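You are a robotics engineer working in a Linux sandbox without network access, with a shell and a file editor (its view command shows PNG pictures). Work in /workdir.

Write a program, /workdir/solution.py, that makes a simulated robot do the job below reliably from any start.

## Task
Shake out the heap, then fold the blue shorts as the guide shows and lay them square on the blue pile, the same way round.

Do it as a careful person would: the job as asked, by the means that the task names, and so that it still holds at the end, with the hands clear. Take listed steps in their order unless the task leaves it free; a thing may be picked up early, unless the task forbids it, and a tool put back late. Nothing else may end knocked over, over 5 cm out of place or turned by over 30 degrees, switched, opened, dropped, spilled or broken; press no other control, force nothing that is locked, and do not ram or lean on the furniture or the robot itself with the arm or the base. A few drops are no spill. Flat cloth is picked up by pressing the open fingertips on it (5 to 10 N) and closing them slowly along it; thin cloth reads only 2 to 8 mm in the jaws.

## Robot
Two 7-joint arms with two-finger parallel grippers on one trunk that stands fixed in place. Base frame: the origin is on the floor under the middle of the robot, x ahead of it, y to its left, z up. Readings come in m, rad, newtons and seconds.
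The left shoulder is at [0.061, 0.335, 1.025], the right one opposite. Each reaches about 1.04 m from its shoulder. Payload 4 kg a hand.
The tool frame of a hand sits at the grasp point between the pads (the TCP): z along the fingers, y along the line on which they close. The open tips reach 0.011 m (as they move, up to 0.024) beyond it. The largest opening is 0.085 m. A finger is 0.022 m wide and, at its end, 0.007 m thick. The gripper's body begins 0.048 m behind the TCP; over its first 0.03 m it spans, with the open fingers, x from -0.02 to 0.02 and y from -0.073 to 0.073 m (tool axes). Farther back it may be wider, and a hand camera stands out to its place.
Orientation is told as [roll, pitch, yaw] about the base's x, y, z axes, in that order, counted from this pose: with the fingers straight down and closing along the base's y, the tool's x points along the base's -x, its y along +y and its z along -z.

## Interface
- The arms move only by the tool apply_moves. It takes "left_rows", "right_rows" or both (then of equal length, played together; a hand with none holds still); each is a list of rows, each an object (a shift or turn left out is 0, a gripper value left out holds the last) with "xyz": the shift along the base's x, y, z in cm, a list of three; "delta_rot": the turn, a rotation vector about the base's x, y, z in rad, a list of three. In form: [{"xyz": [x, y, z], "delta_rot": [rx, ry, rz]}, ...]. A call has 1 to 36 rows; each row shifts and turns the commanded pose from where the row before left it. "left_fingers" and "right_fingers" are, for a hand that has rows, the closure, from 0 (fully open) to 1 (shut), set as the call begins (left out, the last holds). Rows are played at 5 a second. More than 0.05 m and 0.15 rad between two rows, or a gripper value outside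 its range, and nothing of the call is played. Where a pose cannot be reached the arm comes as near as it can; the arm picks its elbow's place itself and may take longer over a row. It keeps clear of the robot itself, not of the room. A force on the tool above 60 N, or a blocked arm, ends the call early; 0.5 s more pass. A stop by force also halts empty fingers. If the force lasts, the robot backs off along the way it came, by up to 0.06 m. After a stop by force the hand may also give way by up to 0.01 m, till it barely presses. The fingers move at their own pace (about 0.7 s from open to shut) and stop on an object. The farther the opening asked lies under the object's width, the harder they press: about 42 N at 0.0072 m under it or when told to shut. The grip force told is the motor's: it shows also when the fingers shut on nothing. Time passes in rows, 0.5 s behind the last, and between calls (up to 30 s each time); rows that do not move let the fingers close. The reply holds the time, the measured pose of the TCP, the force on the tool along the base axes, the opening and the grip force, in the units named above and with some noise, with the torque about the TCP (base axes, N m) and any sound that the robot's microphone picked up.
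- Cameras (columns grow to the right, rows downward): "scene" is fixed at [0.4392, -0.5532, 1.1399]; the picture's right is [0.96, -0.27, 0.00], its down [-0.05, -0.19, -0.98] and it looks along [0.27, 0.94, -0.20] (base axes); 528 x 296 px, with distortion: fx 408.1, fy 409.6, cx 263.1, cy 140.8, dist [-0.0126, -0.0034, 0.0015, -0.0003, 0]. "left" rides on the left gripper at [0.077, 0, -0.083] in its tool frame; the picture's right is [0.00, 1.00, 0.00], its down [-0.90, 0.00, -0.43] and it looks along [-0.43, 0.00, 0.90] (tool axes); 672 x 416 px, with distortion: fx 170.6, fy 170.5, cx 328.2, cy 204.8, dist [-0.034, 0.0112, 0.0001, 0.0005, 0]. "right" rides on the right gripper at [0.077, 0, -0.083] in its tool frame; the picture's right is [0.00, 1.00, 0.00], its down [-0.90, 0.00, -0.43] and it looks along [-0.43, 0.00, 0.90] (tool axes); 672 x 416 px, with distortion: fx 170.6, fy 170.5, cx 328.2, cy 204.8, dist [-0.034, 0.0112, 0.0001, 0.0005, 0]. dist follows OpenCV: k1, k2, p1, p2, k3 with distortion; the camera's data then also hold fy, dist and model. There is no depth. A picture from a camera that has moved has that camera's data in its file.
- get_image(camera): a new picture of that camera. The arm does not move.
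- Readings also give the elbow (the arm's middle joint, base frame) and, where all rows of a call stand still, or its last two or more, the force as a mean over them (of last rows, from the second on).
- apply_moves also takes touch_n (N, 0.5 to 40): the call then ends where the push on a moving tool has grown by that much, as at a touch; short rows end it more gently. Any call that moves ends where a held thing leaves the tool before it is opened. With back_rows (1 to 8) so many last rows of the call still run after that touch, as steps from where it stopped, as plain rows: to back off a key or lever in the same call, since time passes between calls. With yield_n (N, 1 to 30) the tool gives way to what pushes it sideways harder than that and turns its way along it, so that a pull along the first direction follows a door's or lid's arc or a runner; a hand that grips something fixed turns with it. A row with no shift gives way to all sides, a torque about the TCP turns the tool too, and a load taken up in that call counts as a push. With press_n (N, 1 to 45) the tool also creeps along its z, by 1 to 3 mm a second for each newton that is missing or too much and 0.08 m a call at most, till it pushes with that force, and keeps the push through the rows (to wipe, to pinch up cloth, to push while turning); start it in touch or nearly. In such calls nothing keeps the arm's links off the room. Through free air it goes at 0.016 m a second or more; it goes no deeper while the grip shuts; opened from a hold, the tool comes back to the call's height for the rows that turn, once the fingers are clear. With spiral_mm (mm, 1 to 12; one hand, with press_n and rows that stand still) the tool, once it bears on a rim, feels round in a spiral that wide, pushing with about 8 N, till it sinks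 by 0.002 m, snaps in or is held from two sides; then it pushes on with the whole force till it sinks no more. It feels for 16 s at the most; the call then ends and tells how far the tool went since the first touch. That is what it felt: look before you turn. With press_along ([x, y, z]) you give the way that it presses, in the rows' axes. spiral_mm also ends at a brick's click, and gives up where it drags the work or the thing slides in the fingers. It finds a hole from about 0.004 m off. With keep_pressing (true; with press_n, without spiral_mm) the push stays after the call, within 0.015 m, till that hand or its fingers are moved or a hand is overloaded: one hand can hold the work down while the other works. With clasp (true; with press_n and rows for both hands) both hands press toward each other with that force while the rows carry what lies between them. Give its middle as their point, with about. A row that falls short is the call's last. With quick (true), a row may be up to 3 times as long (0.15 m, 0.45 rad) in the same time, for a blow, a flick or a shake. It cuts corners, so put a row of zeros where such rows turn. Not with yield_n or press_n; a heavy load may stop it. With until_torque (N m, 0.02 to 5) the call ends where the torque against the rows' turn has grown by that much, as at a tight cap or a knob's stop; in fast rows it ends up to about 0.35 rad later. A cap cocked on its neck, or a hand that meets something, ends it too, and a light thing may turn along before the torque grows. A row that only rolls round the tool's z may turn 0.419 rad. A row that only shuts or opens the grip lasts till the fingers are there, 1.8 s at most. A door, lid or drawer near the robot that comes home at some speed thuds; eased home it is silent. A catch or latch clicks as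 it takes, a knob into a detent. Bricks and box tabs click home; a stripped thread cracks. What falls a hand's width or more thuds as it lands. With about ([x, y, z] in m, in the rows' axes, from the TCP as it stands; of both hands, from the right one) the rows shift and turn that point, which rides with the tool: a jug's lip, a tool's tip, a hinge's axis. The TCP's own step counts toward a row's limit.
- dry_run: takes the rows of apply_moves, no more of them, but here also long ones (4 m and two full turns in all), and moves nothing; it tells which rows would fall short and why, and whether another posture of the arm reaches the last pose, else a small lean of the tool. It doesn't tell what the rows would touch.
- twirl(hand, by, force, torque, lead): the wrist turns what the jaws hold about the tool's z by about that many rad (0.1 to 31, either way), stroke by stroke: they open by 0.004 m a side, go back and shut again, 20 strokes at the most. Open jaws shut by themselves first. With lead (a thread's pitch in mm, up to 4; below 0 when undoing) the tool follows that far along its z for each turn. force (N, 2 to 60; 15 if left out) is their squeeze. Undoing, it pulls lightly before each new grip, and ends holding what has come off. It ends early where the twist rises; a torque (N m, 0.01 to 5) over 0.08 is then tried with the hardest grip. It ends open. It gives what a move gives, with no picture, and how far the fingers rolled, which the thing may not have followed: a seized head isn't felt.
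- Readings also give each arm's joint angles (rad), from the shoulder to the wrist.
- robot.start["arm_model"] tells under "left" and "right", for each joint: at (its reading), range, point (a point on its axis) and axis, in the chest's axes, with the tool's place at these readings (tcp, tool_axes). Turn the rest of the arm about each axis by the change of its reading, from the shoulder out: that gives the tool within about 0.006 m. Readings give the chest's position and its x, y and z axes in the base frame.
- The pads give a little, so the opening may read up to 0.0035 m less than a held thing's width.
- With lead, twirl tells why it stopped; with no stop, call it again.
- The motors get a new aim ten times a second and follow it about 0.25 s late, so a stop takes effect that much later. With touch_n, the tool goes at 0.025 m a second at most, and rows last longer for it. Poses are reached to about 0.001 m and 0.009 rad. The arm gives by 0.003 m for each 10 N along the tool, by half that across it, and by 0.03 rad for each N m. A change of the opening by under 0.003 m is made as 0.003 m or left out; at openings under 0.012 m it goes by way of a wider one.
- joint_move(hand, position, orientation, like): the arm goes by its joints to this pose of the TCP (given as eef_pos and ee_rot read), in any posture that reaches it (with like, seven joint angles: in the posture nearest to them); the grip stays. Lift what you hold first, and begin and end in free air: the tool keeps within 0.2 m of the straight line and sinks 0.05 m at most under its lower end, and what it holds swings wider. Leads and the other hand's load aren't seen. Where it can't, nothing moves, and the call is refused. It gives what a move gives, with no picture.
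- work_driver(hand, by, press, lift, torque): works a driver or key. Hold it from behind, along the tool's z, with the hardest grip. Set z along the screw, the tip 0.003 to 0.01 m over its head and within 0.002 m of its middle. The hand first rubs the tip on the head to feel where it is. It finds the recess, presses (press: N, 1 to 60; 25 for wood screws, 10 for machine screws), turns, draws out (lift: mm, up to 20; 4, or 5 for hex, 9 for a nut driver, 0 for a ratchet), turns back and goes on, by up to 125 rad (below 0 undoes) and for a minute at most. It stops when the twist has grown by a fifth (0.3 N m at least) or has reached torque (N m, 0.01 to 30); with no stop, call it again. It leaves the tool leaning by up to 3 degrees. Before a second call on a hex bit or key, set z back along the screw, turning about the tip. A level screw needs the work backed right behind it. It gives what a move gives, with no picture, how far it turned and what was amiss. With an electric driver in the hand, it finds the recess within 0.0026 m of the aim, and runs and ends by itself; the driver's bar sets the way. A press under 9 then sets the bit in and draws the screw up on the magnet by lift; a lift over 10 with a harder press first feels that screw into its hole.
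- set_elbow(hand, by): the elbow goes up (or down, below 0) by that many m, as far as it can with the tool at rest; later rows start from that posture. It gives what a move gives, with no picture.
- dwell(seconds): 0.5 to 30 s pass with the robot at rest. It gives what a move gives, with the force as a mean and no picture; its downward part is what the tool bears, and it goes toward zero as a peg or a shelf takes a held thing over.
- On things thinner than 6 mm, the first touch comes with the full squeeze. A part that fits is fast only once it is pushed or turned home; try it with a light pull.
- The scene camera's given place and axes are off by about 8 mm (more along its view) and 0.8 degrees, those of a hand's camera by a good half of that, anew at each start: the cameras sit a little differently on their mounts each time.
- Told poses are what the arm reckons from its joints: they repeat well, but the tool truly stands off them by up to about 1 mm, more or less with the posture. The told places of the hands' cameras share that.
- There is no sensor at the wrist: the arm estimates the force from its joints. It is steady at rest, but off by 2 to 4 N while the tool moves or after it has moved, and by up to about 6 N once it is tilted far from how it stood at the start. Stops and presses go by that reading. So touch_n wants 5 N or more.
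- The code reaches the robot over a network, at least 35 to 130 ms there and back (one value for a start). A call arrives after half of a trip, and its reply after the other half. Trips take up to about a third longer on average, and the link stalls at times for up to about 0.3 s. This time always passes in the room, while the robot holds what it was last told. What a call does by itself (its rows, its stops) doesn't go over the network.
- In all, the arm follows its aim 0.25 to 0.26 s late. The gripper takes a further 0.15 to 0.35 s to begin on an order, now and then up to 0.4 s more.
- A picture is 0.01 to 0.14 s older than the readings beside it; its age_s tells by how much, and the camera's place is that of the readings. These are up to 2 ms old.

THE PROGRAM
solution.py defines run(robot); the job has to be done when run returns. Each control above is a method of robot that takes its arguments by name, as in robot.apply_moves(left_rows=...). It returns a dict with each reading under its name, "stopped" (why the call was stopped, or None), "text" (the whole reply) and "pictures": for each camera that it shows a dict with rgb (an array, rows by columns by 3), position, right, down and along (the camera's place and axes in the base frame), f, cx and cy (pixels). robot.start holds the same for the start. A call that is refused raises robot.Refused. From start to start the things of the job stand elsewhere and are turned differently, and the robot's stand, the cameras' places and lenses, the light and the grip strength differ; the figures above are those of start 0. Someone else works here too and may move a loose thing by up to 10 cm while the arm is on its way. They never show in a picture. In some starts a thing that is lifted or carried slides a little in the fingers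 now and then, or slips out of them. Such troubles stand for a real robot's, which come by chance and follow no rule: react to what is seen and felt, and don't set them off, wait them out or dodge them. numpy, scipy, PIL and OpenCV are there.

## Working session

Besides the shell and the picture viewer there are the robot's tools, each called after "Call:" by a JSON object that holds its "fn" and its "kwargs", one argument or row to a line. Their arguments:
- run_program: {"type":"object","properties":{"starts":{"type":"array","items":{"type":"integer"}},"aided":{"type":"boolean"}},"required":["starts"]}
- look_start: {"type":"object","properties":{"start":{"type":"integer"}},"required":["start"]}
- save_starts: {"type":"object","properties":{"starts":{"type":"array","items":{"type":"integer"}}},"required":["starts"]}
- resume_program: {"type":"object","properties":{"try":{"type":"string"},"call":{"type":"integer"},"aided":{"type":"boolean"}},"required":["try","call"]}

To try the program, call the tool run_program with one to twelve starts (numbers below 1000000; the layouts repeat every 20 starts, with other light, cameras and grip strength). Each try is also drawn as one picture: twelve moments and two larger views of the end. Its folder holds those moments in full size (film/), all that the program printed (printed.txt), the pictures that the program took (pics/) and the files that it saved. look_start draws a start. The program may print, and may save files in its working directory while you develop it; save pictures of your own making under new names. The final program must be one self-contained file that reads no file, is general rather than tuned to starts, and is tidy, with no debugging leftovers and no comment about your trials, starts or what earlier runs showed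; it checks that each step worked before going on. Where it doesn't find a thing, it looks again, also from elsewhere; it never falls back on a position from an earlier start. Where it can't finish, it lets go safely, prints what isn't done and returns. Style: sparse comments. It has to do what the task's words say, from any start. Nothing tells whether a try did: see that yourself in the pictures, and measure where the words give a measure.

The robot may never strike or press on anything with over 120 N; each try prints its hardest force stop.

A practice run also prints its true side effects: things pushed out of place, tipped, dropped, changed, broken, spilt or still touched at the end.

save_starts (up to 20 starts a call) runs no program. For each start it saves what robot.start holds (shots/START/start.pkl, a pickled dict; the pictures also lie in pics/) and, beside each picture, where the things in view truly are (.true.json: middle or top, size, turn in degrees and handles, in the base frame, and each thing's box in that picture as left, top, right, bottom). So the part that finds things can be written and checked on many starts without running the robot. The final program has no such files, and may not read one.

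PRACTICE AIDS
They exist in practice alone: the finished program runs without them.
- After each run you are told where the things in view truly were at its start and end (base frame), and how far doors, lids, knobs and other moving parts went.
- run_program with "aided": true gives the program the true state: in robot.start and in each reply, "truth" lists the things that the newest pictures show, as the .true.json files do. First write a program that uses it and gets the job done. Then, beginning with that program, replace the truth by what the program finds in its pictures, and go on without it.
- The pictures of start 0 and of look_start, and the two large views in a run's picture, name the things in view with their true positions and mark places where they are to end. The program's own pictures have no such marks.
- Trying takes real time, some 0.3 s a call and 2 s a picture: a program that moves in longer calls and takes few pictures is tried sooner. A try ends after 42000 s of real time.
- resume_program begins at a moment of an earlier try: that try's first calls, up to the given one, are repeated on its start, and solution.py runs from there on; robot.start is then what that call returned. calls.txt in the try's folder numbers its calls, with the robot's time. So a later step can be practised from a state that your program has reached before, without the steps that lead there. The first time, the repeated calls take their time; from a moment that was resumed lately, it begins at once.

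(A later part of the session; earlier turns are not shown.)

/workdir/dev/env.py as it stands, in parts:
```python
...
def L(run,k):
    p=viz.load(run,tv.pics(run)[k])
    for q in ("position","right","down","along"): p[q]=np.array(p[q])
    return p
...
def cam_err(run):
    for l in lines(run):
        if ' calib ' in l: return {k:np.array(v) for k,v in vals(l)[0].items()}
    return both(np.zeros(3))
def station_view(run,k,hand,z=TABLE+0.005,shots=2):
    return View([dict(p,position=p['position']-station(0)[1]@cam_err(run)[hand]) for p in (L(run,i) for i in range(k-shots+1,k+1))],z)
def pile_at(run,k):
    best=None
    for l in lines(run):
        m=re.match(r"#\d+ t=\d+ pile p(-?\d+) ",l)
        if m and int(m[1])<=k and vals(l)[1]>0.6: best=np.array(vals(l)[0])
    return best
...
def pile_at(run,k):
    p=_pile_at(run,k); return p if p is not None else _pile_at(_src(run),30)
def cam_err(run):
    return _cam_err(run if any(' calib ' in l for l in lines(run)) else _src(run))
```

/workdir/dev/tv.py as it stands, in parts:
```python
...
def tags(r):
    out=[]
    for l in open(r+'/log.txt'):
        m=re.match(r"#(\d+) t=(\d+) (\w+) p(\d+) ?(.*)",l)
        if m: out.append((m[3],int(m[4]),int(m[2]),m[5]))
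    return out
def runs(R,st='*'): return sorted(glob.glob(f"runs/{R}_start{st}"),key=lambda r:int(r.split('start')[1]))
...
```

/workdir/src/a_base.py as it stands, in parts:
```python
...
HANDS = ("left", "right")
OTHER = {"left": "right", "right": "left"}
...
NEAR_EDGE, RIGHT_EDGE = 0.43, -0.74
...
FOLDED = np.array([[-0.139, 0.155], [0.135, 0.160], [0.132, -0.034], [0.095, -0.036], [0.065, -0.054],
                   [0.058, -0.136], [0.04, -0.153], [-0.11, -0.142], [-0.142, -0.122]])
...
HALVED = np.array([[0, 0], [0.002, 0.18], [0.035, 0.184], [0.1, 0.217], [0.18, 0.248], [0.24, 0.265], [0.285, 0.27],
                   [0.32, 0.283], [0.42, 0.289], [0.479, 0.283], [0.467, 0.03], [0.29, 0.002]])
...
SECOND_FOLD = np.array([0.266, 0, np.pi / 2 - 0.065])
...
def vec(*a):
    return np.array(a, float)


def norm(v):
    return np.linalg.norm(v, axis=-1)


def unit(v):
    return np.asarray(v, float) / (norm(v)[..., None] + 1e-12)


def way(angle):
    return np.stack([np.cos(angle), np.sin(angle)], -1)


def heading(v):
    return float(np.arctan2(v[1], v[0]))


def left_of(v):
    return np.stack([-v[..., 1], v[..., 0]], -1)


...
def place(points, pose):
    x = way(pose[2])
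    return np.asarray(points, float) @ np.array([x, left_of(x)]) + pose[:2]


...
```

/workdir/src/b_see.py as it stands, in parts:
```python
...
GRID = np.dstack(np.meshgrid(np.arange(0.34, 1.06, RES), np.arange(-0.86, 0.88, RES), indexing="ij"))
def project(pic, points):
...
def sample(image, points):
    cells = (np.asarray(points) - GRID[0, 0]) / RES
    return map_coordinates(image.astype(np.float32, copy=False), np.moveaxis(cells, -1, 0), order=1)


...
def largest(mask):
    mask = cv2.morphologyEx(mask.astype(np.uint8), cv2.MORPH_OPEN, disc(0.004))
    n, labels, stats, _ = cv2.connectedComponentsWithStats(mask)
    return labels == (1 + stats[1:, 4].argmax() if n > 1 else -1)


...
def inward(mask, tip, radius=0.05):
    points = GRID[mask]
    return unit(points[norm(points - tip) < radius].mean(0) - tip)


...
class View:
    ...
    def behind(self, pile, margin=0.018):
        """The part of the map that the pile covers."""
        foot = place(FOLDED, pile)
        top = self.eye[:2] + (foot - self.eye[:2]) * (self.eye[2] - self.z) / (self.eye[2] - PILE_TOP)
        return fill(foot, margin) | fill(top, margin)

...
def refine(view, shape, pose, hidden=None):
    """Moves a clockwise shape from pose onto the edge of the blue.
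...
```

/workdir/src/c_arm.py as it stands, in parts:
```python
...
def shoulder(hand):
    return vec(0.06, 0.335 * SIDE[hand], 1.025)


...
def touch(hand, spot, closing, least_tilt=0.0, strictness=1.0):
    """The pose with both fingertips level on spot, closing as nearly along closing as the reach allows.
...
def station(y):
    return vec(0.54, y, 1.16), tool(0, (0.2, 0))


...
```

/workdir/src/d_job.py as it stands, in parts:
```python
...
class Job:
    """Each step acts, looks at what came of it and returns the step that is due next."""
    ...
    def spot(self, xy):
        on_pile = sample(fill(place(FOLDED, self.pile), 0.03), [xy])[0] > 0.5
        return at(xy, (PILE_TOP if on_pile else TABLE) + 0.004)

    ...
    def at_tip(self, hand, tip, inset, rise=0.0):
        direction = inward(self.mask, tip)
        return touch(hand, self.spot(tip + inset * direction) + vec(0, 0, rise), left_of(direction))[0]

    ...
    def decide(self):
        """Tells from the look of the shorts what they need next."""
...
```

Call:
{"fn": "run_program", "kwargs": {
  "starts": [63,64,67,69,72,73,76,77,78,80,82,86]
}}

```text
start 63: the program ran to its end; ended at 1229 s after 577 calls; force stops 0; side effects: none; picture: runs/051_start63/film.png
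truly, at the start (base frame, m): blue shorts middle [0.641, 0.435, 0.767], its own corners (two of the hem, then the upper outer ends) [[0.62, 0.484, 0.736], [0.604, 0.354, 0.736], [0.617, 0.365, 0.763], [0.591, 0.42, 0.737]], the middle of its top edge [0.672, 0.358, 0.803], 21% lying open; folded blue shorts middle [0.653, -0.045, 0.759], turned -97.0 degrees; folded blue shorts middle [0.642, -0.042, 0.743], turned -98.0 degrees
truly, at the end (base frame, m): blue shorts middle [0.796, -0.456, 0.744], its own corners (two of the hem, then the upper outer ends) [[0.681, -0.691, 0.736], [0.622, -0.676, 0.745], [0.74, -0.249, 0.739], [0.775, -0.264, 0.739]], the middle of its top edge [0.9, -0.231, 0.757], 49% lying open
Trying again: a hand did not get to the cloth
Trying again: a hand did not get to the cloth
Trying again: a hand did not get to the cloth
Trying again: a hand did not get to the cloth
Trying again: a hand did not get to the cloth
Trying again: a hand did not get to the cloth
Trying again: a hand did not get to the cloth
Trying again: a hand did not get to the cloth
Trying again: a hand did not get to the cloth
Trying again: a hand did not get to the cloth
Trying again: a hand did not get to the cloth
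Trying again: a hand did not get to the cloth
Trying again: a hand did not get to the cloth
Trying again: a hand did not get to the cloth
Trying again: a hand did not get to the cloth
Trying again: a hand did not get to the cloth
Trying again: a hand did not get to the cloth
Trying again: a hand did not get to the cloth
Trying again: a hand did not get to the cloth
Trying again: a hand did not get to the cloth
Trying again: a hand did not get to the cloth
Trying again: a hand did not get to the cloth
Trying again: a hand did not get to the cloth
Trying again: a hand did not get to the cloth
Trying again: a hand did not get to the cloth
Not done: the shorts are not on the pile

start 64: the program ran to its end; ended at 448 s after 183 calls; force stops 0; side effects: none; picture: runs/051_start64/film.png
truly, at the start (base frame, m): blue shorts middle [0.641, 0.435, 0.767], its own corners (two of the hem, then the upper outer ends) [[0.619, 0.484, 0.736], [0.604, 0.354, 0.736], [0.617, 0.365, 0.763], [0.591, 0.42, 0.737]], the middle of its top edge [0.672, 0.358, 0.803], 21% lying open; folded blue shorts middle [0.658, -0.049, 0.759], turned -99.0 degrees; folded blue shorts middle [0.649, -0.044, 0.743], turned -100.0 degrees
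truly, at the end (base frame, m): blue shorts middle [0.648, -0.023, 0.776], its own corners (two of the hem, then the upper outer ends) [[0.667, -0.202, 0.77], [0.69, -0.199, 0.776], [0.786, -0.1, 0.771], [0.79, -0.09, 0.787]], the middle of its top edge [0.818, 0.09, 0.777], 31% lying open; folded blue shorts middle [0.658, -0.049, 0.759], turned -99.0 degrees; folded blue shorts middle [0.649, -0.044, 0.743], turned -100.0 degrees
The shorts lie folded on their pile.

start 67: the program ran to its end; ended at 338 s after 128 calls; force stops 0; side effects: none; picture: runs/051_start67/film.png
truly, at the start (base frame, m): blue shorts middle [0.641, 0.435, 0.767], its own corners (two of the hem, then the upper outer ends) [[0.62, 0.484, 0.736], [0.604, 0.354, 0.736], [0.617, 0.365, 0.763], [0.591, 0.42, 0.737]], the middle of its top edge [0.672, 0.358, 0.803], 21% lying open; folded blue shorts middle [0.668, 0.022, 0.759], turned -94.0 degrees; folded blue shorts middle [0.656, 0.02, 0.743], turned -95.0 degrees
truly, at the end (base frame, m): blue shorts middle [0.656, 0.04, 0.776], its own corners (two of the hem, then the upper outer ends) [[0.731, -0.12, 0.785], [0.693, -0.128, 0.769], [0.791, -0.02, 0.785], [0.797, -0.021, 0.768]], the middle of its top edge [0.807, 0.164, 0.77], 30% lying open; folded blue shorts middle [0.669, 0.022, 0.759], turned -94.0 degrees; folded blue shorts middle [0.656, 0.02, 0.743], turned -95.0 degrees
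The shorts lie folded on their pile.

start 69: the program ran to its end; ended at 487 s after 197 calls; force stops 0; side effects: none; picture: runs/051_start69/film.png
truly, at the start (base frame, m): blue shorts middle [0.641, 0.435, 0.767], its own corners (two of the hem, then the upper outer ends) [[0.619, 0.484, 0.736], [0.604, 0.354, 0.736], [0.617, 0.365, 0.763], [0.591, 0.42, 0.737]], the middle of its top edge [0.672, 0.358, 0.803], 21% lying open; folded blue shorts middle [0.662, -0.026, 0.759], turned -85.0 degrees; folded blue shorts middle [0.653, -0.028, 0.743], turned -86.0 degrees
truly, at the end (base frame, m): blue shorts middle [0.653, -0.007, 0.776], its own corners (two of the hem, then the upper outer ends) [[0.704, -0.179, 0.774], [0.736, -0.161, 0.777], [0.804, -0.049, 0.777], [0.813, -0.043, 0.786]], the middle of its top edge [0.797, 0.146, 0.778], 31% lying open; folded blue shorts middle [0.662, -0.026, 0.759], turned -85.0 degrees; folded blue shorts middle [0.653, -0.028, 0.743], turned -86.0 degrees
The shorts lie folded on their pile.

start 72: the program ran to its end; ended at 286 s after 121 calls; force stops 0; side effects: none; picture: runs/051_start72/film.png
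truly, at the start (base frame, m): blue shorts middle [0.641, 0.435, 0.767], its own corners (two of the hem, then the upper outer ends) [[0.619, 0.484, 0.736], [0.604, 0.354, 0.736], [0.617, 0.365, 0.763], [0.591, 0.42, 0.737]], the middle of its top edge [0.672, 0.358, 0.803], 21% lying open; folded blue shorts middle [0.648, 0.044, 0.759], turned -81.0 degrees; folded blue shorts middle [0.639, 0.044, 0.743], turned -82.0 degrees
truly, at the end (base frame, m): blue shorts middle [0.632, 0.068, 0.776], its own corners (two of the hem, then the upper outer ends) [[0.73, -0.07, 0.78], [0.704, -0.097, 0.771], [0.784, 0.041, 0.786], [0.785, 0.053, 0.768]], the middle of its top edge [0.753, 0.225, 0.772], 31% lying open; folded blue shorts middle [0.648, 0.044, 0.759], turned -81.0 degrees; folded blue shorts middle [0.639, 0.044, 0.743], turned -82.0 degrees
The shorts lie folded on their pile.

start 73: the program ran to its end; ended at 2078 s after 861 calls; force stops 0; side effects: none; picture: runs/051_start73/film.png
truly, at the start (base frame, m): blue shorts middle [0.641, 0.435, 0.767], its own corners (two of the hem, then the upper outer ends) [[0.62, 0.484, 0.736], [0.604, 0.354, 0.736], [0.617, 0.365, 0.763], [0.591, 0.42, 0.737]], the middle of its top edge [0.672, 0.358, 0.803], 21% lying open; folded blue shorts middle [0.663, -0.04, 0.759], turned -89.0 degrees; folded blue shorts middle [0.652, -0.045, 0.743], turned -90.0 degrees
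truly, at the end (base frame, m): blue shorts middle [0.645, -0.018, 0.777], its own corners (two of the hem, then the upper outer ends) [[0.699, -0.195, 0.775], [0.684, -0.173, 0.79], [0.792, -0.05, 0.78], [0.773, -0.08, 0.772]], the middle of its top edge [0.796, 0.101, 0.79], 31% lying open; folded blue shorts middle [0.659, -0.037, 0.759], turned -91.0 degrees; folded blue shorts middle [0.652, -0.045, 0.743], turned -91.0 degrees
Trying again: a hand did not get to the cloth
Trying again: a hand did not get to the cloth
Trying again: a hand did not get to the cloth
The shorts lie folded on their pile.

start 76: the program ran to its end; ended at 425 s after 166 calls; force stops 0; side effects: none; picture: runs/051_start76/film.png
truly, at the start (base frame, m): blue shorts middle [0.641, 0.435, 0.767], its own corners (two of the hem, then the upper outer ends) [[0.62, 0.484, 0.736], [0.604, 0.354, 0.736], [0.617, 0.365, 0.763], [0.591, 0.42, 0.737]], the middle of its top edge [0.672, 0.358, 0.803], 21% lying open; folded blue shorts middle [0.666, -0.045, 0.759], turned -103.0 degrees; folded blue shorts middle [0.66, -0.038, 0.743], turned -104.0 degrees
truly, at the end (base frame, m): blue shorts middle [0.656, -0.017, 0.777], its own corners (two of the hem, then the upper outer ends) [[0.672, -0.195, 0.769], [0.703, -0.163, 0.78], [0.79, -0.078, 0.768], [0.783, -0.108, 0.779]], the middle of its top edge [0.825, 0.07, 0.798], 31% lying open; folded blue shorts middle [0.666, -0.045, 0.759], turned -103.0 degrees; folded blue shorts middle [0.66, -0.038, 0.743], turned -104.0 degrees
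Trying again: the cloth left the fingers
Trying again: a hand did not get to the cloth
The shorts lie folded on their pile.

start 77: the program ran to its end; ended at 264 s after 108 calls; force stops 0; side effects: none; picture: runs/051_start77/film.png
truly, at the start (base frame, m): blue shorts middle [0.641, 0.435, 0.767], its own corners (two of the hem, then the upper outer ends) [[0.619, 0.484, 0.736], [0.604, 0.354, 0.736], [0.617, 0.365, 0.763], [0.591, 0.42, 0.737]], the middle of its top edge [0.672, 0.358, 0.803], 21% lying open; folded blue shorts middle [0.631, 0.005, 0.759], turned -90.0 degrees; folded blue shorts middle [0.62, -0.002, 0.743], turned -92.0 degrees
truly, at the end (base frame, m): blue shorts middle [0.619, 0.031, 0.777], its own corners (two of the hem, then the upper outer ends) [[0.702, -0.111, 0.778], [0.668, -0.138, 0.769], [0.767, -0.019, 0.787], [0.77, 0.01, 0.768]], the middle of its top edge [0.756, 0.171, 0.787], 31% lying open; folded blue shorts middle [0.631, 0.005, 0.759], turned -91.0 degrees; folded blue shorts middle [0.62, -0.002, 0.743], turned -92.0 degrees
The shorts lie folded on their pile.

start 78: the program ran to its end; ended at 268 s after 108 calls; force stops 0; side effects: none; picture: runs/051_start78/film.png
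truly, at the start (base frame, m): blue shorts middle [0.641, 0.435, 0.767], its own corners (two of the hem, then the upper outer ends) [[0.62, 0.484, 0.736], [0.604, 0.354, 0.736], [0.617, 0.365, 0.763], [0.591, 0.42, 0.737]], the middle of its top edge [0.672, 0.358, 0.803], 21% lying open; folded blue shorts middle [0.674, 0.011, 0.759], turned -88.0 degrees; folded blue shorts middle [0.664, 0.007, 0.743], turned -89.0 degrees
truly, at the end (base frame, m): blue shorts middle [0.663, 0.03, 0.776], its own corners (two of the hem, then the upper outer ends) [[0.748, -0.115, 0.774], [0.696, -0.141, 0.768], [0.809, -0.002, 0.791], [0.809, -0.016, 0.775]], the middle of its top edge [0.812, 0.159, 0.772], 31% lying open; folded blue shorts middle [0.675, 0.011, 0.759], turned -88.0 degrees; folded blue shorts middle [0.664, 0.007, 0.743], turned -89.0 degrees
The shorts lie folded on their pile.

start 80: the program ran to its end; ended at 446 s after 186 calls; force stops 0; side effects: none; picture: runs/051_start80/film.png
truly, at the start (base frame, m): blue shorts middle [0.641, 0.435, 0.767], its own corners (two of the hem, then the upper outer ends) [[0.62, 0.484, 0.736], [0.604, 0.354, 0.736], [0.617, 0.365, 0.763], [0.591, 0.42, 0.737]], the middle of its top edge [0.672, 0.358, 0.803], 21% lying open; folded blue shorts middle [0.688, -0.014, 0.759], turned -66.0 degrees
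truly, at the end (base frame, m): blue shorts middle [0.667, -0.003, 0.777], its own corners (two of the hem, then the upper outer ends) [[0.788, -0.145, 0.78], [0.767, -0.121, 0.777], [0.815, 0.031, 0.767], [0.819, -0.005, 0.78]], the middle of its top edge [0.754, 0.161, 0.787], 31% lying open; folded blue shorts middle [0.688, -0.014, 0.759], turned -66.0 degrees; folded blue shorts middle [0.669, -0.005, 0.743], turned -67.0 degrees
The shorts lie folded on their pile.

start 82: the program ran to its end; ended at 566 s after 225 calls; force stops 0; side effects: none; picture: runs/051_start82/film.png
truly, at the start (base frame, m): blue shorts middle [0.641, 0.435, 0.767], its own corners (two of the hem, then the upper outer ends) [[0.62, 0.484, 0.736], [0.604, 0.354, 0.736], [0.617, 0.365, 0.763], [0.591, 0.42, 0.737]], the middle of its top edge [0.672, 0.358, 0.803], 21% lying open; folded blue shorts middle [0.668, 0.08, 0.759], turned -83.0 degrees; folded blue shorts middle [0.659, 0.079, 0.743], turned -84.0 degrees
truly, at the end (base frame, m): blue shorts middle [0.655, 0.095, 0.776], its own corners (two of the hem, then the upper outer ends) [[0.724, -0.058, 0.773], [0.743, -0.058, 0.784], [0.812, 0.069, 0.776], [0.795, 0.08, 0.781]], the middle of its top edge [0.777, 0.251, 0.791], 32% lying open; folded blue shorts middle [0.668, 0.08, 0.759], turned -83.0 degrees; folded blue shorts middle [0.659, 0.079, 0.743], turned -84.0 degrees
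The shorts lie folded on their pile.

start 86: the program ran to its end; ended at 548 s after 230 calls; force stops 0; side effects: none; picture: runs/051_start86/film.png
truly, at the start (base frame, m): blue shorts middle [0.641, 0.435, 0.767], its own corners (two of the hem, then the upper outer ends) [[0.62, 0.484, 0.736], [0.604, 0.354, 0.736], [0.617, 0.365, 0.763], [0.591, 0.42, 0.737]], the middle of its top edge [0.672, 0.358, 0.803], 21% lying open; folded blue shorts middle [0.682, -0.024, 0.759], turned -81.0 degrees; folded blue shorts middle [0.673, -0.023, 0.743], turned -82.0 degrees
truly, at the end (base frame, m): blue shorts middle [0.664, -0.008, 0.776], its own corners (two of the hem, then the upper outer ends) [[0.742, -0.169, 0.768], [0.754, -0.156, 0.783], [0.818, -0.019, 0.775], [0.805, -0.035, 0.783]], the middle of its top edge [0.785, 0.146, 0.795], 31% lying open; folded blue shorts middle [0.682, -0.024, 0.759], turned -81.0 degrees; folded blue shorts middle [0.674, -0.023, 0.743], turned -82.0 degrees
Trying again: the cloth left the fingers
The shorts lie folded on their pile.
```

```bash
cd /workdir; cp -r src src_051; python3 dev/relog.py 051; python3 dev/ev2.py 051 '*' final 4; sed -n 40,130p runs/051_start63/calls.txt | cut -c1-220
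```

```text
051_start63 t t @115(161) @137(202) c c @181(109) 
   FOLD2@181 bare-10 [0,17,-1,0] z801/799 z801/799 [0,17,0,2] t t t @401(149) @424(123) @450(151) @483(178) @504(187) @525(195) c c @573(108) 
   FOLD2@573 bare-10 [-1,10,1,-12] [0,10,1,-11] [0,11,1,-11] [0,9,0,-3] z800/800 z800/799 [0,10,-1,-6] t t t t @848(121) @862(121) @877(121) @894(121) @908(121) @923(121) @939(121) @954(121) @970(121) @985(121) @1001(121) @1015(121) @1031(121) @1046(121) @1060(121) @1076(121) @1091(121) @1106(121) @1120(121) @1136(121) @1151(121) @1167(121) @1182(121) @1197(121) @1214(121)
051_start64 t t @113(153) @145(133) @172(132) t t t t t @286(171) @310(189) c c @358(109) 
   FOLD2@359 bare-10 [6,3,3,-10] [6,3,2,-6] z795/791 [3,2,2,-6]
051_start67 t t @118(145) @140(200) c @177(104) 
   FOLD2@177 bare-9 [-2,-2,0,-6] [-2,-2,0,-6] [-3,-3,0,-6] [-2,-5,0,3] z809/797 z798/793 [-3,-4,1,1]
051_start69 t t @115(100) t t t t t t @231(186) @257(196) @281(191) @308(183) @333(195) @359(199) c c @408(114) 
   FOLD2@408 bare-12 [13,-1,-5,-4] z792/793 [11,-1,-4,-1]
051_start72 t t @112(124) @139(160) @163(207) c c @208(108) 
   FOLD2@208 bare-10 [2,10,0,-4] z797/795 [3,11,-1,-5]
051_start73 t t @119(157) @144(195) c c @191(108) 
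   FOLD2@191 bare-7 [11,10,3,-5] [11,10,3,-1] z811/800 z805/798 [9,10,3,-3] t t t @427(99) t t t t @537(84) @551(84) @565(84) @582(84) t t t @686(166) @709(196) c c c @762(106) t t t @869(121) @900(170) @927(137) t t t t t @1036(96) t t t @1147(177) @1170(188) @1192(183) @1222(176) @1246(183) @1267(189) @1296(174) @1318(183) @1340(183) t t t @1451(170) @1473(196) c c c @1531(102) t t t @1642(153) @1669(157) @1694(194) c c @1738(105) t t t @1851(153) @1876(169) @1900(184) @1929(175) @1951(194) c c @2001(107) 
   FOLD2@2001 bare-7 [3,0,7,2] z798/794 [2,0,9,8]
051_start76 t @78(32) t t t t t t @246(123) @276(160) @297(185) c c @345(109) 
   FOLD2@345 bare-10 [-3,2,-1,-2] z798/796 [-3,3,-1,-1]
051_start77 t t @110(161) @134(207) c c @181(111) 
   FOLD2@181 bare-12 [0,13,1,-6] z797/795 [1,15,1,-6]
051_start78 t t @115(147) @140(198) c c @184(108) 
   FOLD2@184 bare-7 [10,-2,2,6] z802/794 [10,-1,2,6]
051_start80 t t @108(143) @133(187) c c @177(106) t t t t @301(173) @322(185) c c @364(106) 
   FOLD2@364 bare-13 [-5,-6,5,8] z793/792 [-6,-7,5,8]
051_start82 t t @120(139) @153(181) @178(228) c c @226(126) t t t t t @336(143) @366(173) @391(225) c c @435(112) 
   FOLD2@435 bare-8 [8,-2,-1,1] z799/800 z795/799 [6,0,-1,3]
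051_start86 t t @112(157) @136(186) c c @183(119) t @226(92) t t t t @340(125) @374(151) @400(176) @424(185) c c @467(110) 
   FOLD2@467 bare-11 [-4,-4,5,3] z798/794 [-4,-3,6,3]
40 112.4 s apply_moves
41 114.8 s apply_moves
42 114.8 s get_image
43 115.0 s get_image
44 115.1 s get_image
45 118.0 s apply_moves
46 119.2 s apply_moves
47 122.0 s apply_moves
48 131.8 s apply_moves
49 133.6 s apply_moves
50 134.8 s apply_moves
51 137.1 s apply_moves
52 137.2 s get_image
53 137.4 s get_image
54 137.6 s get_image
55 140.0 s joint_move
56 142.2 s apply_moves
57 143.3 s apply_moves
58 144.5 s apply_moves
59 146.6 s apply_moves
60 147.7 s apply_moves
61 148.6 s apply_moves
62 148.7 s get_image
63 150.4 s apply_moves
64 151.6 s apply_moves
65 152.7 s apply_moves
66 155.4 s apply_moves
67 156.8 s apply_moves
68 158.1 s apply_moves
69 158.2 s get_image
70 161.7 s apply_moves
71 162.8 s apply_moves
72 166.1 s apply_moves
73 169.9 s apply_moves
74 175.2 s apply_moves
75 176.6 s apply_moves
76 178.0 s apply_moves
77 180.8 s apply_moves
78 180.8 s get_image
79 181.0 s get_image
80 181.1 s get_image
81 181.2 s get_image
82 184.2 s apply_moves
83 185.3 s apply_moves
84 186.5 s apply_moves
85 192.1 s apply_moves
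86 196.3 s apply_moves
87 201.3 s apply_moves
88 203.6 s apply_moves
89 207.9 s apply_moves
90 210.8 s apply_moves
91 210.9 s get_image
92 210.9 s get_image
93 214.2 s apply_moves
94 222.2 s apply_moves
95 230.3 s apply_moves
96 238.1 s apply_moves
97 242.9 s joint_move
98 248.6 s joint_move
99 249.9 s apply_moves
100 250.1 s get_image
101 250.1 s get_image
102 251.2 s apply_moves
103 255.4 s joint_move
104 259.0 s joint_move
105 261.5 s apply_moves
106 269.4 s apply_moves
107 277.6 s apply_moves
108 285.3 s apply_moves
109 290.1 s joint_move
110 294.6 s joint_move
111 295.9 s apply_moves
112 296.0 s get_image
113 296.0 s get_image
114 297.0 s apply_moves
115 301.1 s joint_move
116 304.8 s joint_move
117 306.6 s apply_moves
118 306.6 s get_image
119 306.7 s get_image
120 308.6 s apply_moves
121 308.7 s get_image
122 308.8 s get_image
123 311.0 s apply_moves
124 311.0 s get_image
125 313.0 s apply_moves
126 314.2 s apply_moves
127 315.3 s apply_moves
128 318.1 s apply_moves
129 329.8 s apply_moves
130 333.3 s apply_moves
```

View /workdir/v/b.png

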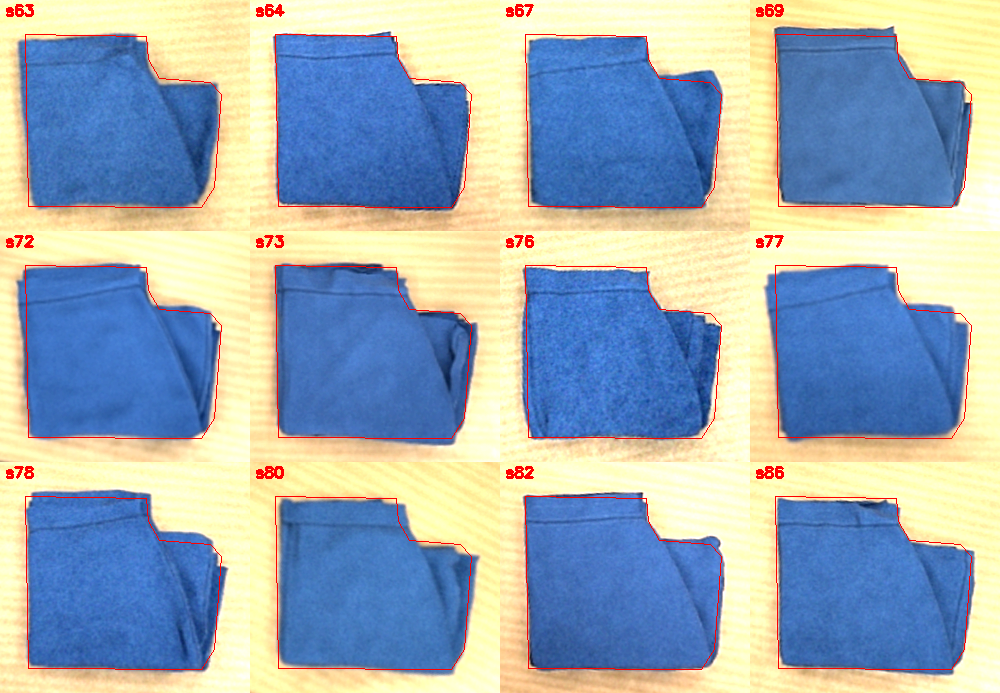

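View /workdir/runs/051_start63/film.png

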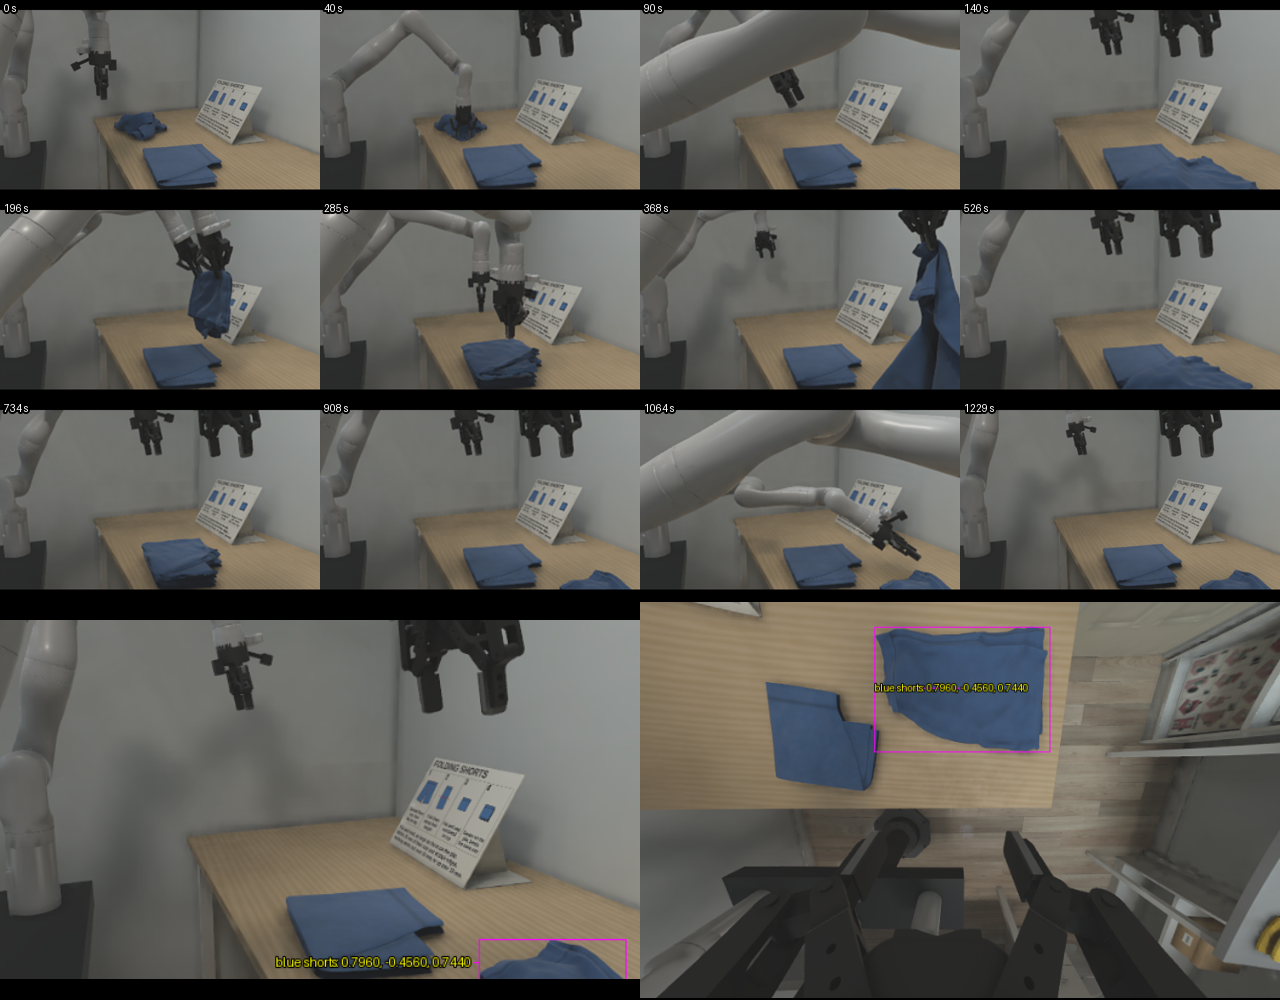

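```bash
cd /workdir && cat > dev/t_r.py <<'EOF'
import sys; exec(open('dev/env.py').read())
ims=[]
for s,ts in (('63',(848,)),('73',(537,551,565,582)),('76',(78,))):
    r='runs/051_start'+s
    for t in tv.tags(r):
        if t[0]=='survey' and any(abs(float(t[2])-q)<2 for q in ts):
            k=t[1]; j=Job.__new__(Job); j.pile=pile_at(r,k); j.view=v=station_view(r,k,'right'); j.hangs=1; j.spreads=0
            j.mask=largest(v.blue&~v.behind(j.pile)&(GRID[...,0]<1.0))
            st=j.decide(); print(s,t,getattr(st,'func',st).__name__,getattr(st,'args',''))
            points=GRID[j.mask]; spokes=points-points.mean(0); hand='right'
            far = norm(points - shoulder(hand)[:2]) > 0.95
            off_table = (points[:, 0] < NEAR_EDGE + 0.02) | (points[:, 1] < RIGHT_EDGE + 0.01)
            toward = unit(shoulder(OTHER[hand])[:2] - points.mean(0))
            tip=points[np.argmax(norm(spokes) + 0.5 * spokes @ toward - far - off_table)]
            p=j.at_tip(hand,tip,0.028,0.008); print('   take',tip,norm(tip-shoulder(hand)[:2]),p[0].round(3),p[1][:,2].round(2),heading(p[1][:,0]))
            if hasattr(st,'args'):
                for h,tp in zip(HANDS,sorted(st.args[0],key=lambda p:-p[1])):
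                    d=inward(j.mask,tp); q=touch(h,j.spot(tp+0.028*d),left_of(d)); print('   ',h,tp,norm(tp-shoulder(h)[:2]),q[0][1][:,2].round(2),q[1:])
            ims.append(L(r,k)['rgb'][:260,100:572,::-1])
cv2.imwrite('v/b.png',np.vstack([np.hstack(ims[:3]),np.hstack(ims[3:6])]))
EOF
python3 dev/t_r.py; awk '$2>530 && $2<625' runs/051_start73/calls.txt | tr '\n' ';'; echo; awk '$2>60 && $2<130' runs/051_start76/calls.txt | tr '\n' ';'
```

```text
63 ('survey', 81, 849, '0.121') hang_by ([array([ 0.63 , -0.682]), array([ 0.922, -0.222])],)
   take [ 0.922 -0.22 ] 0.8696372807096078 [ 0.905 -0.248  0.77 ] [ 0.44  0.36 -0.83] 0.6809640850853549
    left [ 0.922 -0.222] 1.0263006382147486 [ 0.7  -0.51 -0.51] (np.float64(-0.6258562307858373), np.float64(7.37916268650701))
    right [ 0.63  -0.682] 0.6673147683065318 [ 0.  0. -1.] (np.float64(0.818745129828824), np.float64(0.07770265530857245))
73 ('survey', 47, 538, '0.084') spread (array([[ 0.67016756, -0.52446956],
       [ 0.88428003, -0.76943122]]),)
   take [ 0.908 -0.128] 0.8728991923469749 [ 0.892 -0.157  0.77 ] [ 0.4   0.44 -0.8 ] 0.8392234452966638
    left [ 0.67016756 -0.52446956] 1.054036232155941 [ 0.53 -0.68 -0.51] (np.float64(-0.9041956706747168), np.float64(10.679651366060543))
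    right [ 0.88428003 -0.76943122] 0.9317553612595598 [ 0.48 -0.53 -0.7 ] (np.float64(-0.8339258842689106), np.float64(1.3372240968015552))
73 ('survey', 50, 552, '0.084') spread (array([[ 0.67041924, -0.52425258],
       [ 0.8543033 , -0.74246872]]),)
   take [ 0.91  -0.128] 0.8748422714981262 [ 0.893 -0.156  0.77 ] [ 0.41  0.39 -0.83] 0.7647447922384929
    left [ 0.67041924 -0.52425258] 1.054005049082474 [ 0.53 -0.68 -0.51] (np.float64(-0.9040183263215376), np.float64(10.695801220589335))
    right [ 0.8543033  -0.74246872] 0.8927197187001312 [ 0.69  0.   -0.72] (np.float64(0.006128297976378205), np.float64(1.4368866229747272))
73 ('survey', 53, 566, '0.084') spread (array([[ 0.67016846, -0.52446787],
       [ 0.88438099, -0.76940328]]),)
   take [ 0.908 -0.128] 0.8728991923469749 [ 0.892 -0.157  0.77 ] [ 0.4   0.44 -0.8 ] 0.8393321226527801
    left [ 0.67016846 -0.52446787] 1.0540353750404425 [ 0.53 -0.68 -0.51] (np.float64(-0.9042215609762457), np.float64(10.68348058821644))
    right [ 0.88438099 -0.76940328] 0.9318316561799309 [ 0.48 -0.53 -0.7 ] (np.float64(-0.83391789721416), np.float64(1.33274060682273))
73 ('survey', 56, 582, '0.084') spread (array([[ 0.67020444, -0.52439622],
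       [ 0.88357513, -0.76789629]]),)
   take [ 0.908 -0.128] 0.8728991923469749 [ 0.892 -0.157  0.77 ] [ 0.4   0.44 -0.8 ] 0.8393666207296481
    left [ 0.67020444 -0.52439622] 1.0539977778979788 [ 0.53 -0.68 -0.51] (np.float64(-0.9041518370099868), np.float64(10.679526772727087))
    right [ 0.88357513 -0.76789629] 0.9304166750563093 [ 0.48 -0.53 -0.7 ] (np.float64(-0.8327719478804914), np.float64(1.3379064420658047))
76 ('survey', 9, 78, '0.033') pick_up 
   take [ 0.496 -0.162] 0.469068225314826 [ 0.5   -0.19   0.767] [ 0.  0. -1.] 1.7188052315590372
197 531.8 s apply_moves;198 533.2 s apply_moves;199 534.7 s apply_moves;200 537.1 s apply_moves;201 537.2 s get_image;202 537.5 s get_image;203 537.6 s get_image;204 541.4 s apply_moves;205 542.6 s apply_moves;206 543.8 s apply_moves;207 544.9 s apply_moves;208 545.8 s apply_moves;209 548.1 s apply_moves;210 551.0 s apply_moves;211 551.1 s get_image;212 551.4 s get_image;213 551.5 s get_image;214 555.5 s apply_moves;215 556.9 s apply_moves;216 558.1 s apply_moves;217 559.2 s apply_moves;218 560.2 s apply_moves;219 562.2 s apply_moves;220 565.1 s apply_moves;221 565.2 s get_image;222 565.5 s get_image;223 565.6 s get_image;224 569.6 s apply_moves;225 571.0 s apply_moves;226 572.3 s apply_moves;227 573.9 s apply_moves;228 575.0 s apply_moves;229 577.8 s apply_moves;230 581.5 s apply_moves;231 581.6 s get_image;232 581.9 s get_image;233 582.0 s get_image;234 584.7 s apply_moves;235 584.8 s get_image;236 584.9 s get_image;237 587.9 s apply_moves;238 589.1 s apply_moves;239 590.3 s apply_moves;240 595.9 s apply_moves;241 608.1 s apply_moves;242 611.9 s apply_moves;243 612.0 s get_image;244 614.6 s apply_moves;245 615.8 s apply_moves;246 617.8 s apply_moves;247 619.2 s apply_moves;
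23 60.5 s apply_moves;24 60.6 s get_image;25 62.8 s apply_moves;26 64.0 s apply_moves;27 69.5 s apply_moves;28 70.9 s apply_moves;29 74.6 s apply_moves;30 78.1 s apply_moves;31 78.1 s get_image;32 78.4 s get_image;33 78.4 s get_image;34 81.1 s apply_moves;35 81.1 s get_image;36 81.2 s get_image;37 83.5 s apply_moves;38 84.6 s apply_moves;39 86.8 s apply_moves;40 97.8 s apply_moves;41 99.6 s apply_moves;42 103.6 s apply_moves;43 103.6 s get_image;44 114.4 s apply_moves;45 116.0 s apply_moves;46 119.6 s apply_moves;47 119.6 s get_image;48 124.1 s apply_moves;49 125.0 s apply_moves;50 125.8 s apply_moves;51 126.5 s apply_moves;
```

View /workdir/v/b.png

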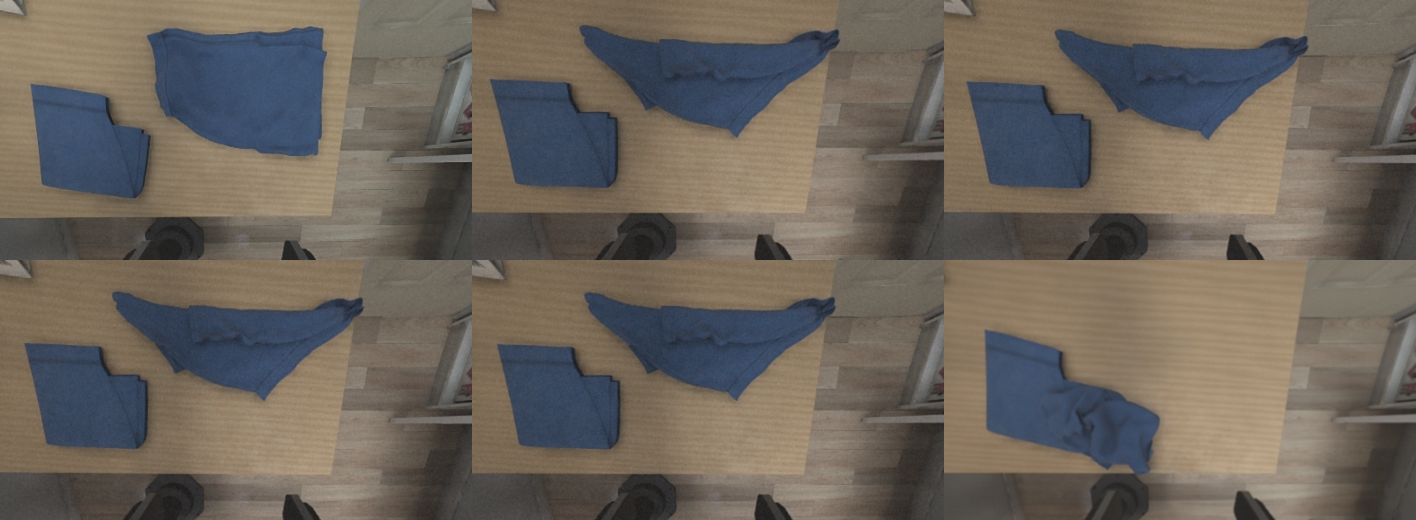

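```bash
cd /workdir && cat > dev/rj.py <<'EOF'
"""rj.py RUNS: the halved states that were not taken on"""
import sys; exec(open('dev/env.py').read())
ims=[]; res=0.0016
def draw(r,n,hand,pose,xs,ys,z,shape,txt):
    p=L(r,n); p['position']=p['position']-station(0)[1]@cam_err(r)[hand]
    X,Y=np.meshgrid(xs[0]-np.arange(int(xs[1]/res))*res,ys[0]-np.arange(int(ys[1]/res))*res,indexing='ij')
    u,v=viz.project(p,np.dstack([place(np.dstack([X,Y]),pose),np.full(X.shape,z)]))
    im=cv2.remap(p['rgb'][:,:,::-1].copy(),u.astype(np.float32),v.astype(np.float32),cv2.INTER_CUBIC)
    m=np.median(im[80:150,80:150].mean(2)); im=np.clip((im.astype(float)/m-1)*230+130,0,255).astype(np.uint8)
    cv2.polylines(im,[np.round(np.column_stack([ys[0]-shape[:,1],xs[0]-shape[:,0]])/res).astype(np.int32)],True,(0,0,255),1)
    cv2.putText(im,txt,(5,15),0,0.5,(0,0,255),2); return im
for R in sys.argv[1].split(','):
  for r in tv.runs(R):
    s=r.split('start')[1]; T=[t for t in tv.tags(r) if t[0]!='pile']
    for i,t in enumerate(T):
        if t[0]=='survey' and T[i-1][0]=='closed' and (i+1==len(T) or T[i+1][0]!='fold2'):
            k=t[1]; pile=pile_at(r,k); v=station_view(r,k,'right')
            held=vec(0.594,min(place(FOLDED,pile)[:,1].min()-0.055,-0.15)+0.027,4.142)
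            pose,bey=refine(v,HALVED,held,v.behind(pile,0.005)|(GRID[...,0]<NEAR_EDGE-0.02)|(GRID[...,1]<RIGHT_EDGE-0.03))
            line = SECOND_FOLD[:2] + np.arange(-0.04, 0.32, 0.001)[:, None] * way(SECOND_FOLD[2])
            n=(sample(v.blue, place(line, pose)) > 0.5).sum()
            txt=f"s{s} t{t[2]} w{n} f{np.mean(np.abs(bey)<0.015):.2f} m{bey.max()*1000:.0f}"; print(txt)
            ims.append(draw(r,k,'right',vec(*pose[:2],pose[2]+np.pi/2),(0.35,0.41),(0.05,0.58),0.74,np.column_stack([HALVED[:,1],-HALVED[:,0]]),txt))
c=min(4,len(ims))
while len(ims)%c: ims.append(ims[0]*0)
cv2.imwrite('v/b.png',np.vstack([np.hstack(ims[i:i+c]) for i in range(0,len(ims),c)]))
EOF
python3 dev/rj.py 051,050; cat dev/sv.py
```

```text
s73 t763 w249 f0.89 m24
s73 t1532 w254 f0.95 m26
s73 t1739 w257 f0.81 m36
s80 t177 w223 f0.73 m41
s82 t226 w333 f0.59 m37
s86 t184 w251 f0.54 m52
s46 t504 w271 f0.84 m29
s62 t464 w257 f0.85 m44
s62 t644 w328 f0.64 m37
"""sv.py RUN k starts: side views rectified on a vertical plane through the pile's centre"""
import sys; exec(open('dev/env.py').read())
R=sys.argv[1]; ks=[int(k) for k in sys.argv[2].split(',')]; rows=[]
for r in tv.runs(R):
    s=r.split('start')[1]
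    if len(sys.argv)>3 and s not in sys.argv[3].split(','): continue
    T=[t for t in tv.tags(r) if t[0]=='side']
    for k in ks:
        if not T[k:][:1]: continue
        pile=pile_at(r,T[k][1]); row=[]
        for n in (T[k][1]-1,T[k][1]):
            p=L(r,n); g=unit(pile[:2]-p['position'][:2])
            Z,A=np.meshgrid(np.arange(0.83,0.715,-0.0007),np.arange(0.25,-0.25,-0.0007),indexing='ij')
            u,v=viz.project(p,np.dstack([pile[:2]+A[...,None]*left_of(g),Z]))
            im=cv2.remap(p['rgb'][:,:,::-1].copy(),u.astype(np.float32),v.astype(np.float32),cv2.INTER_CUBIC)
            im=cv2.convertScaleAbs(im,alpha=150/np.median(im.max(2)))
            for z in (0.8,0.78): im[int((0.83-z)/0.0007),::6]=(0,0,255)
            cv2.putText(im,f"s{s} t{T[k][2]} {tv.pics(r)[n][4:]}",(5,15),0,0.55,(0,0,255),2); row.append(im)
        rows.append(np.hstack(row))
cv2.imwrite('v/b.png',np.vstack(rows))
```

View /workdir/v/b.png

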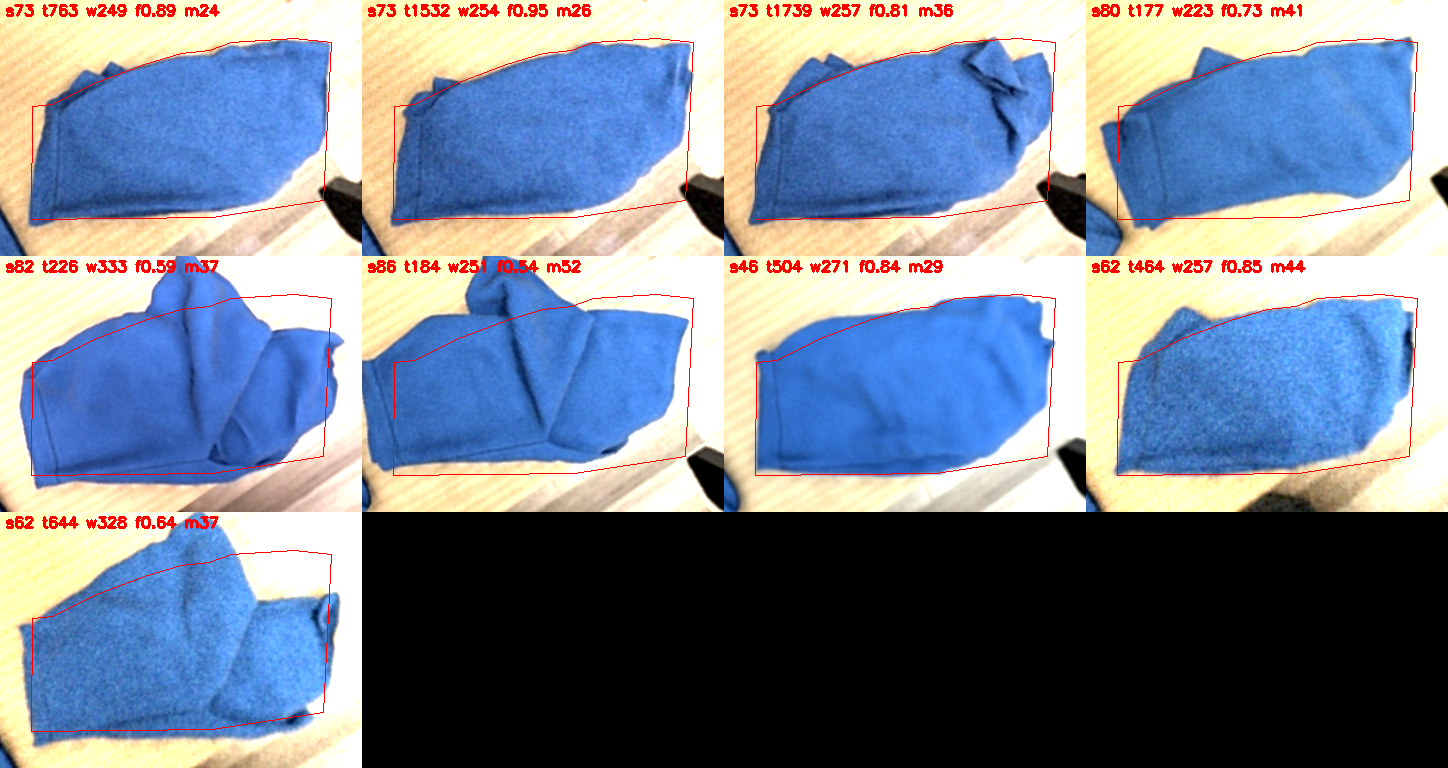

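```bash
cd /workdir && python3 dev/sv.py 051 -1 67,72,73,76,77,78,82,86
```

```text
(no output)
```

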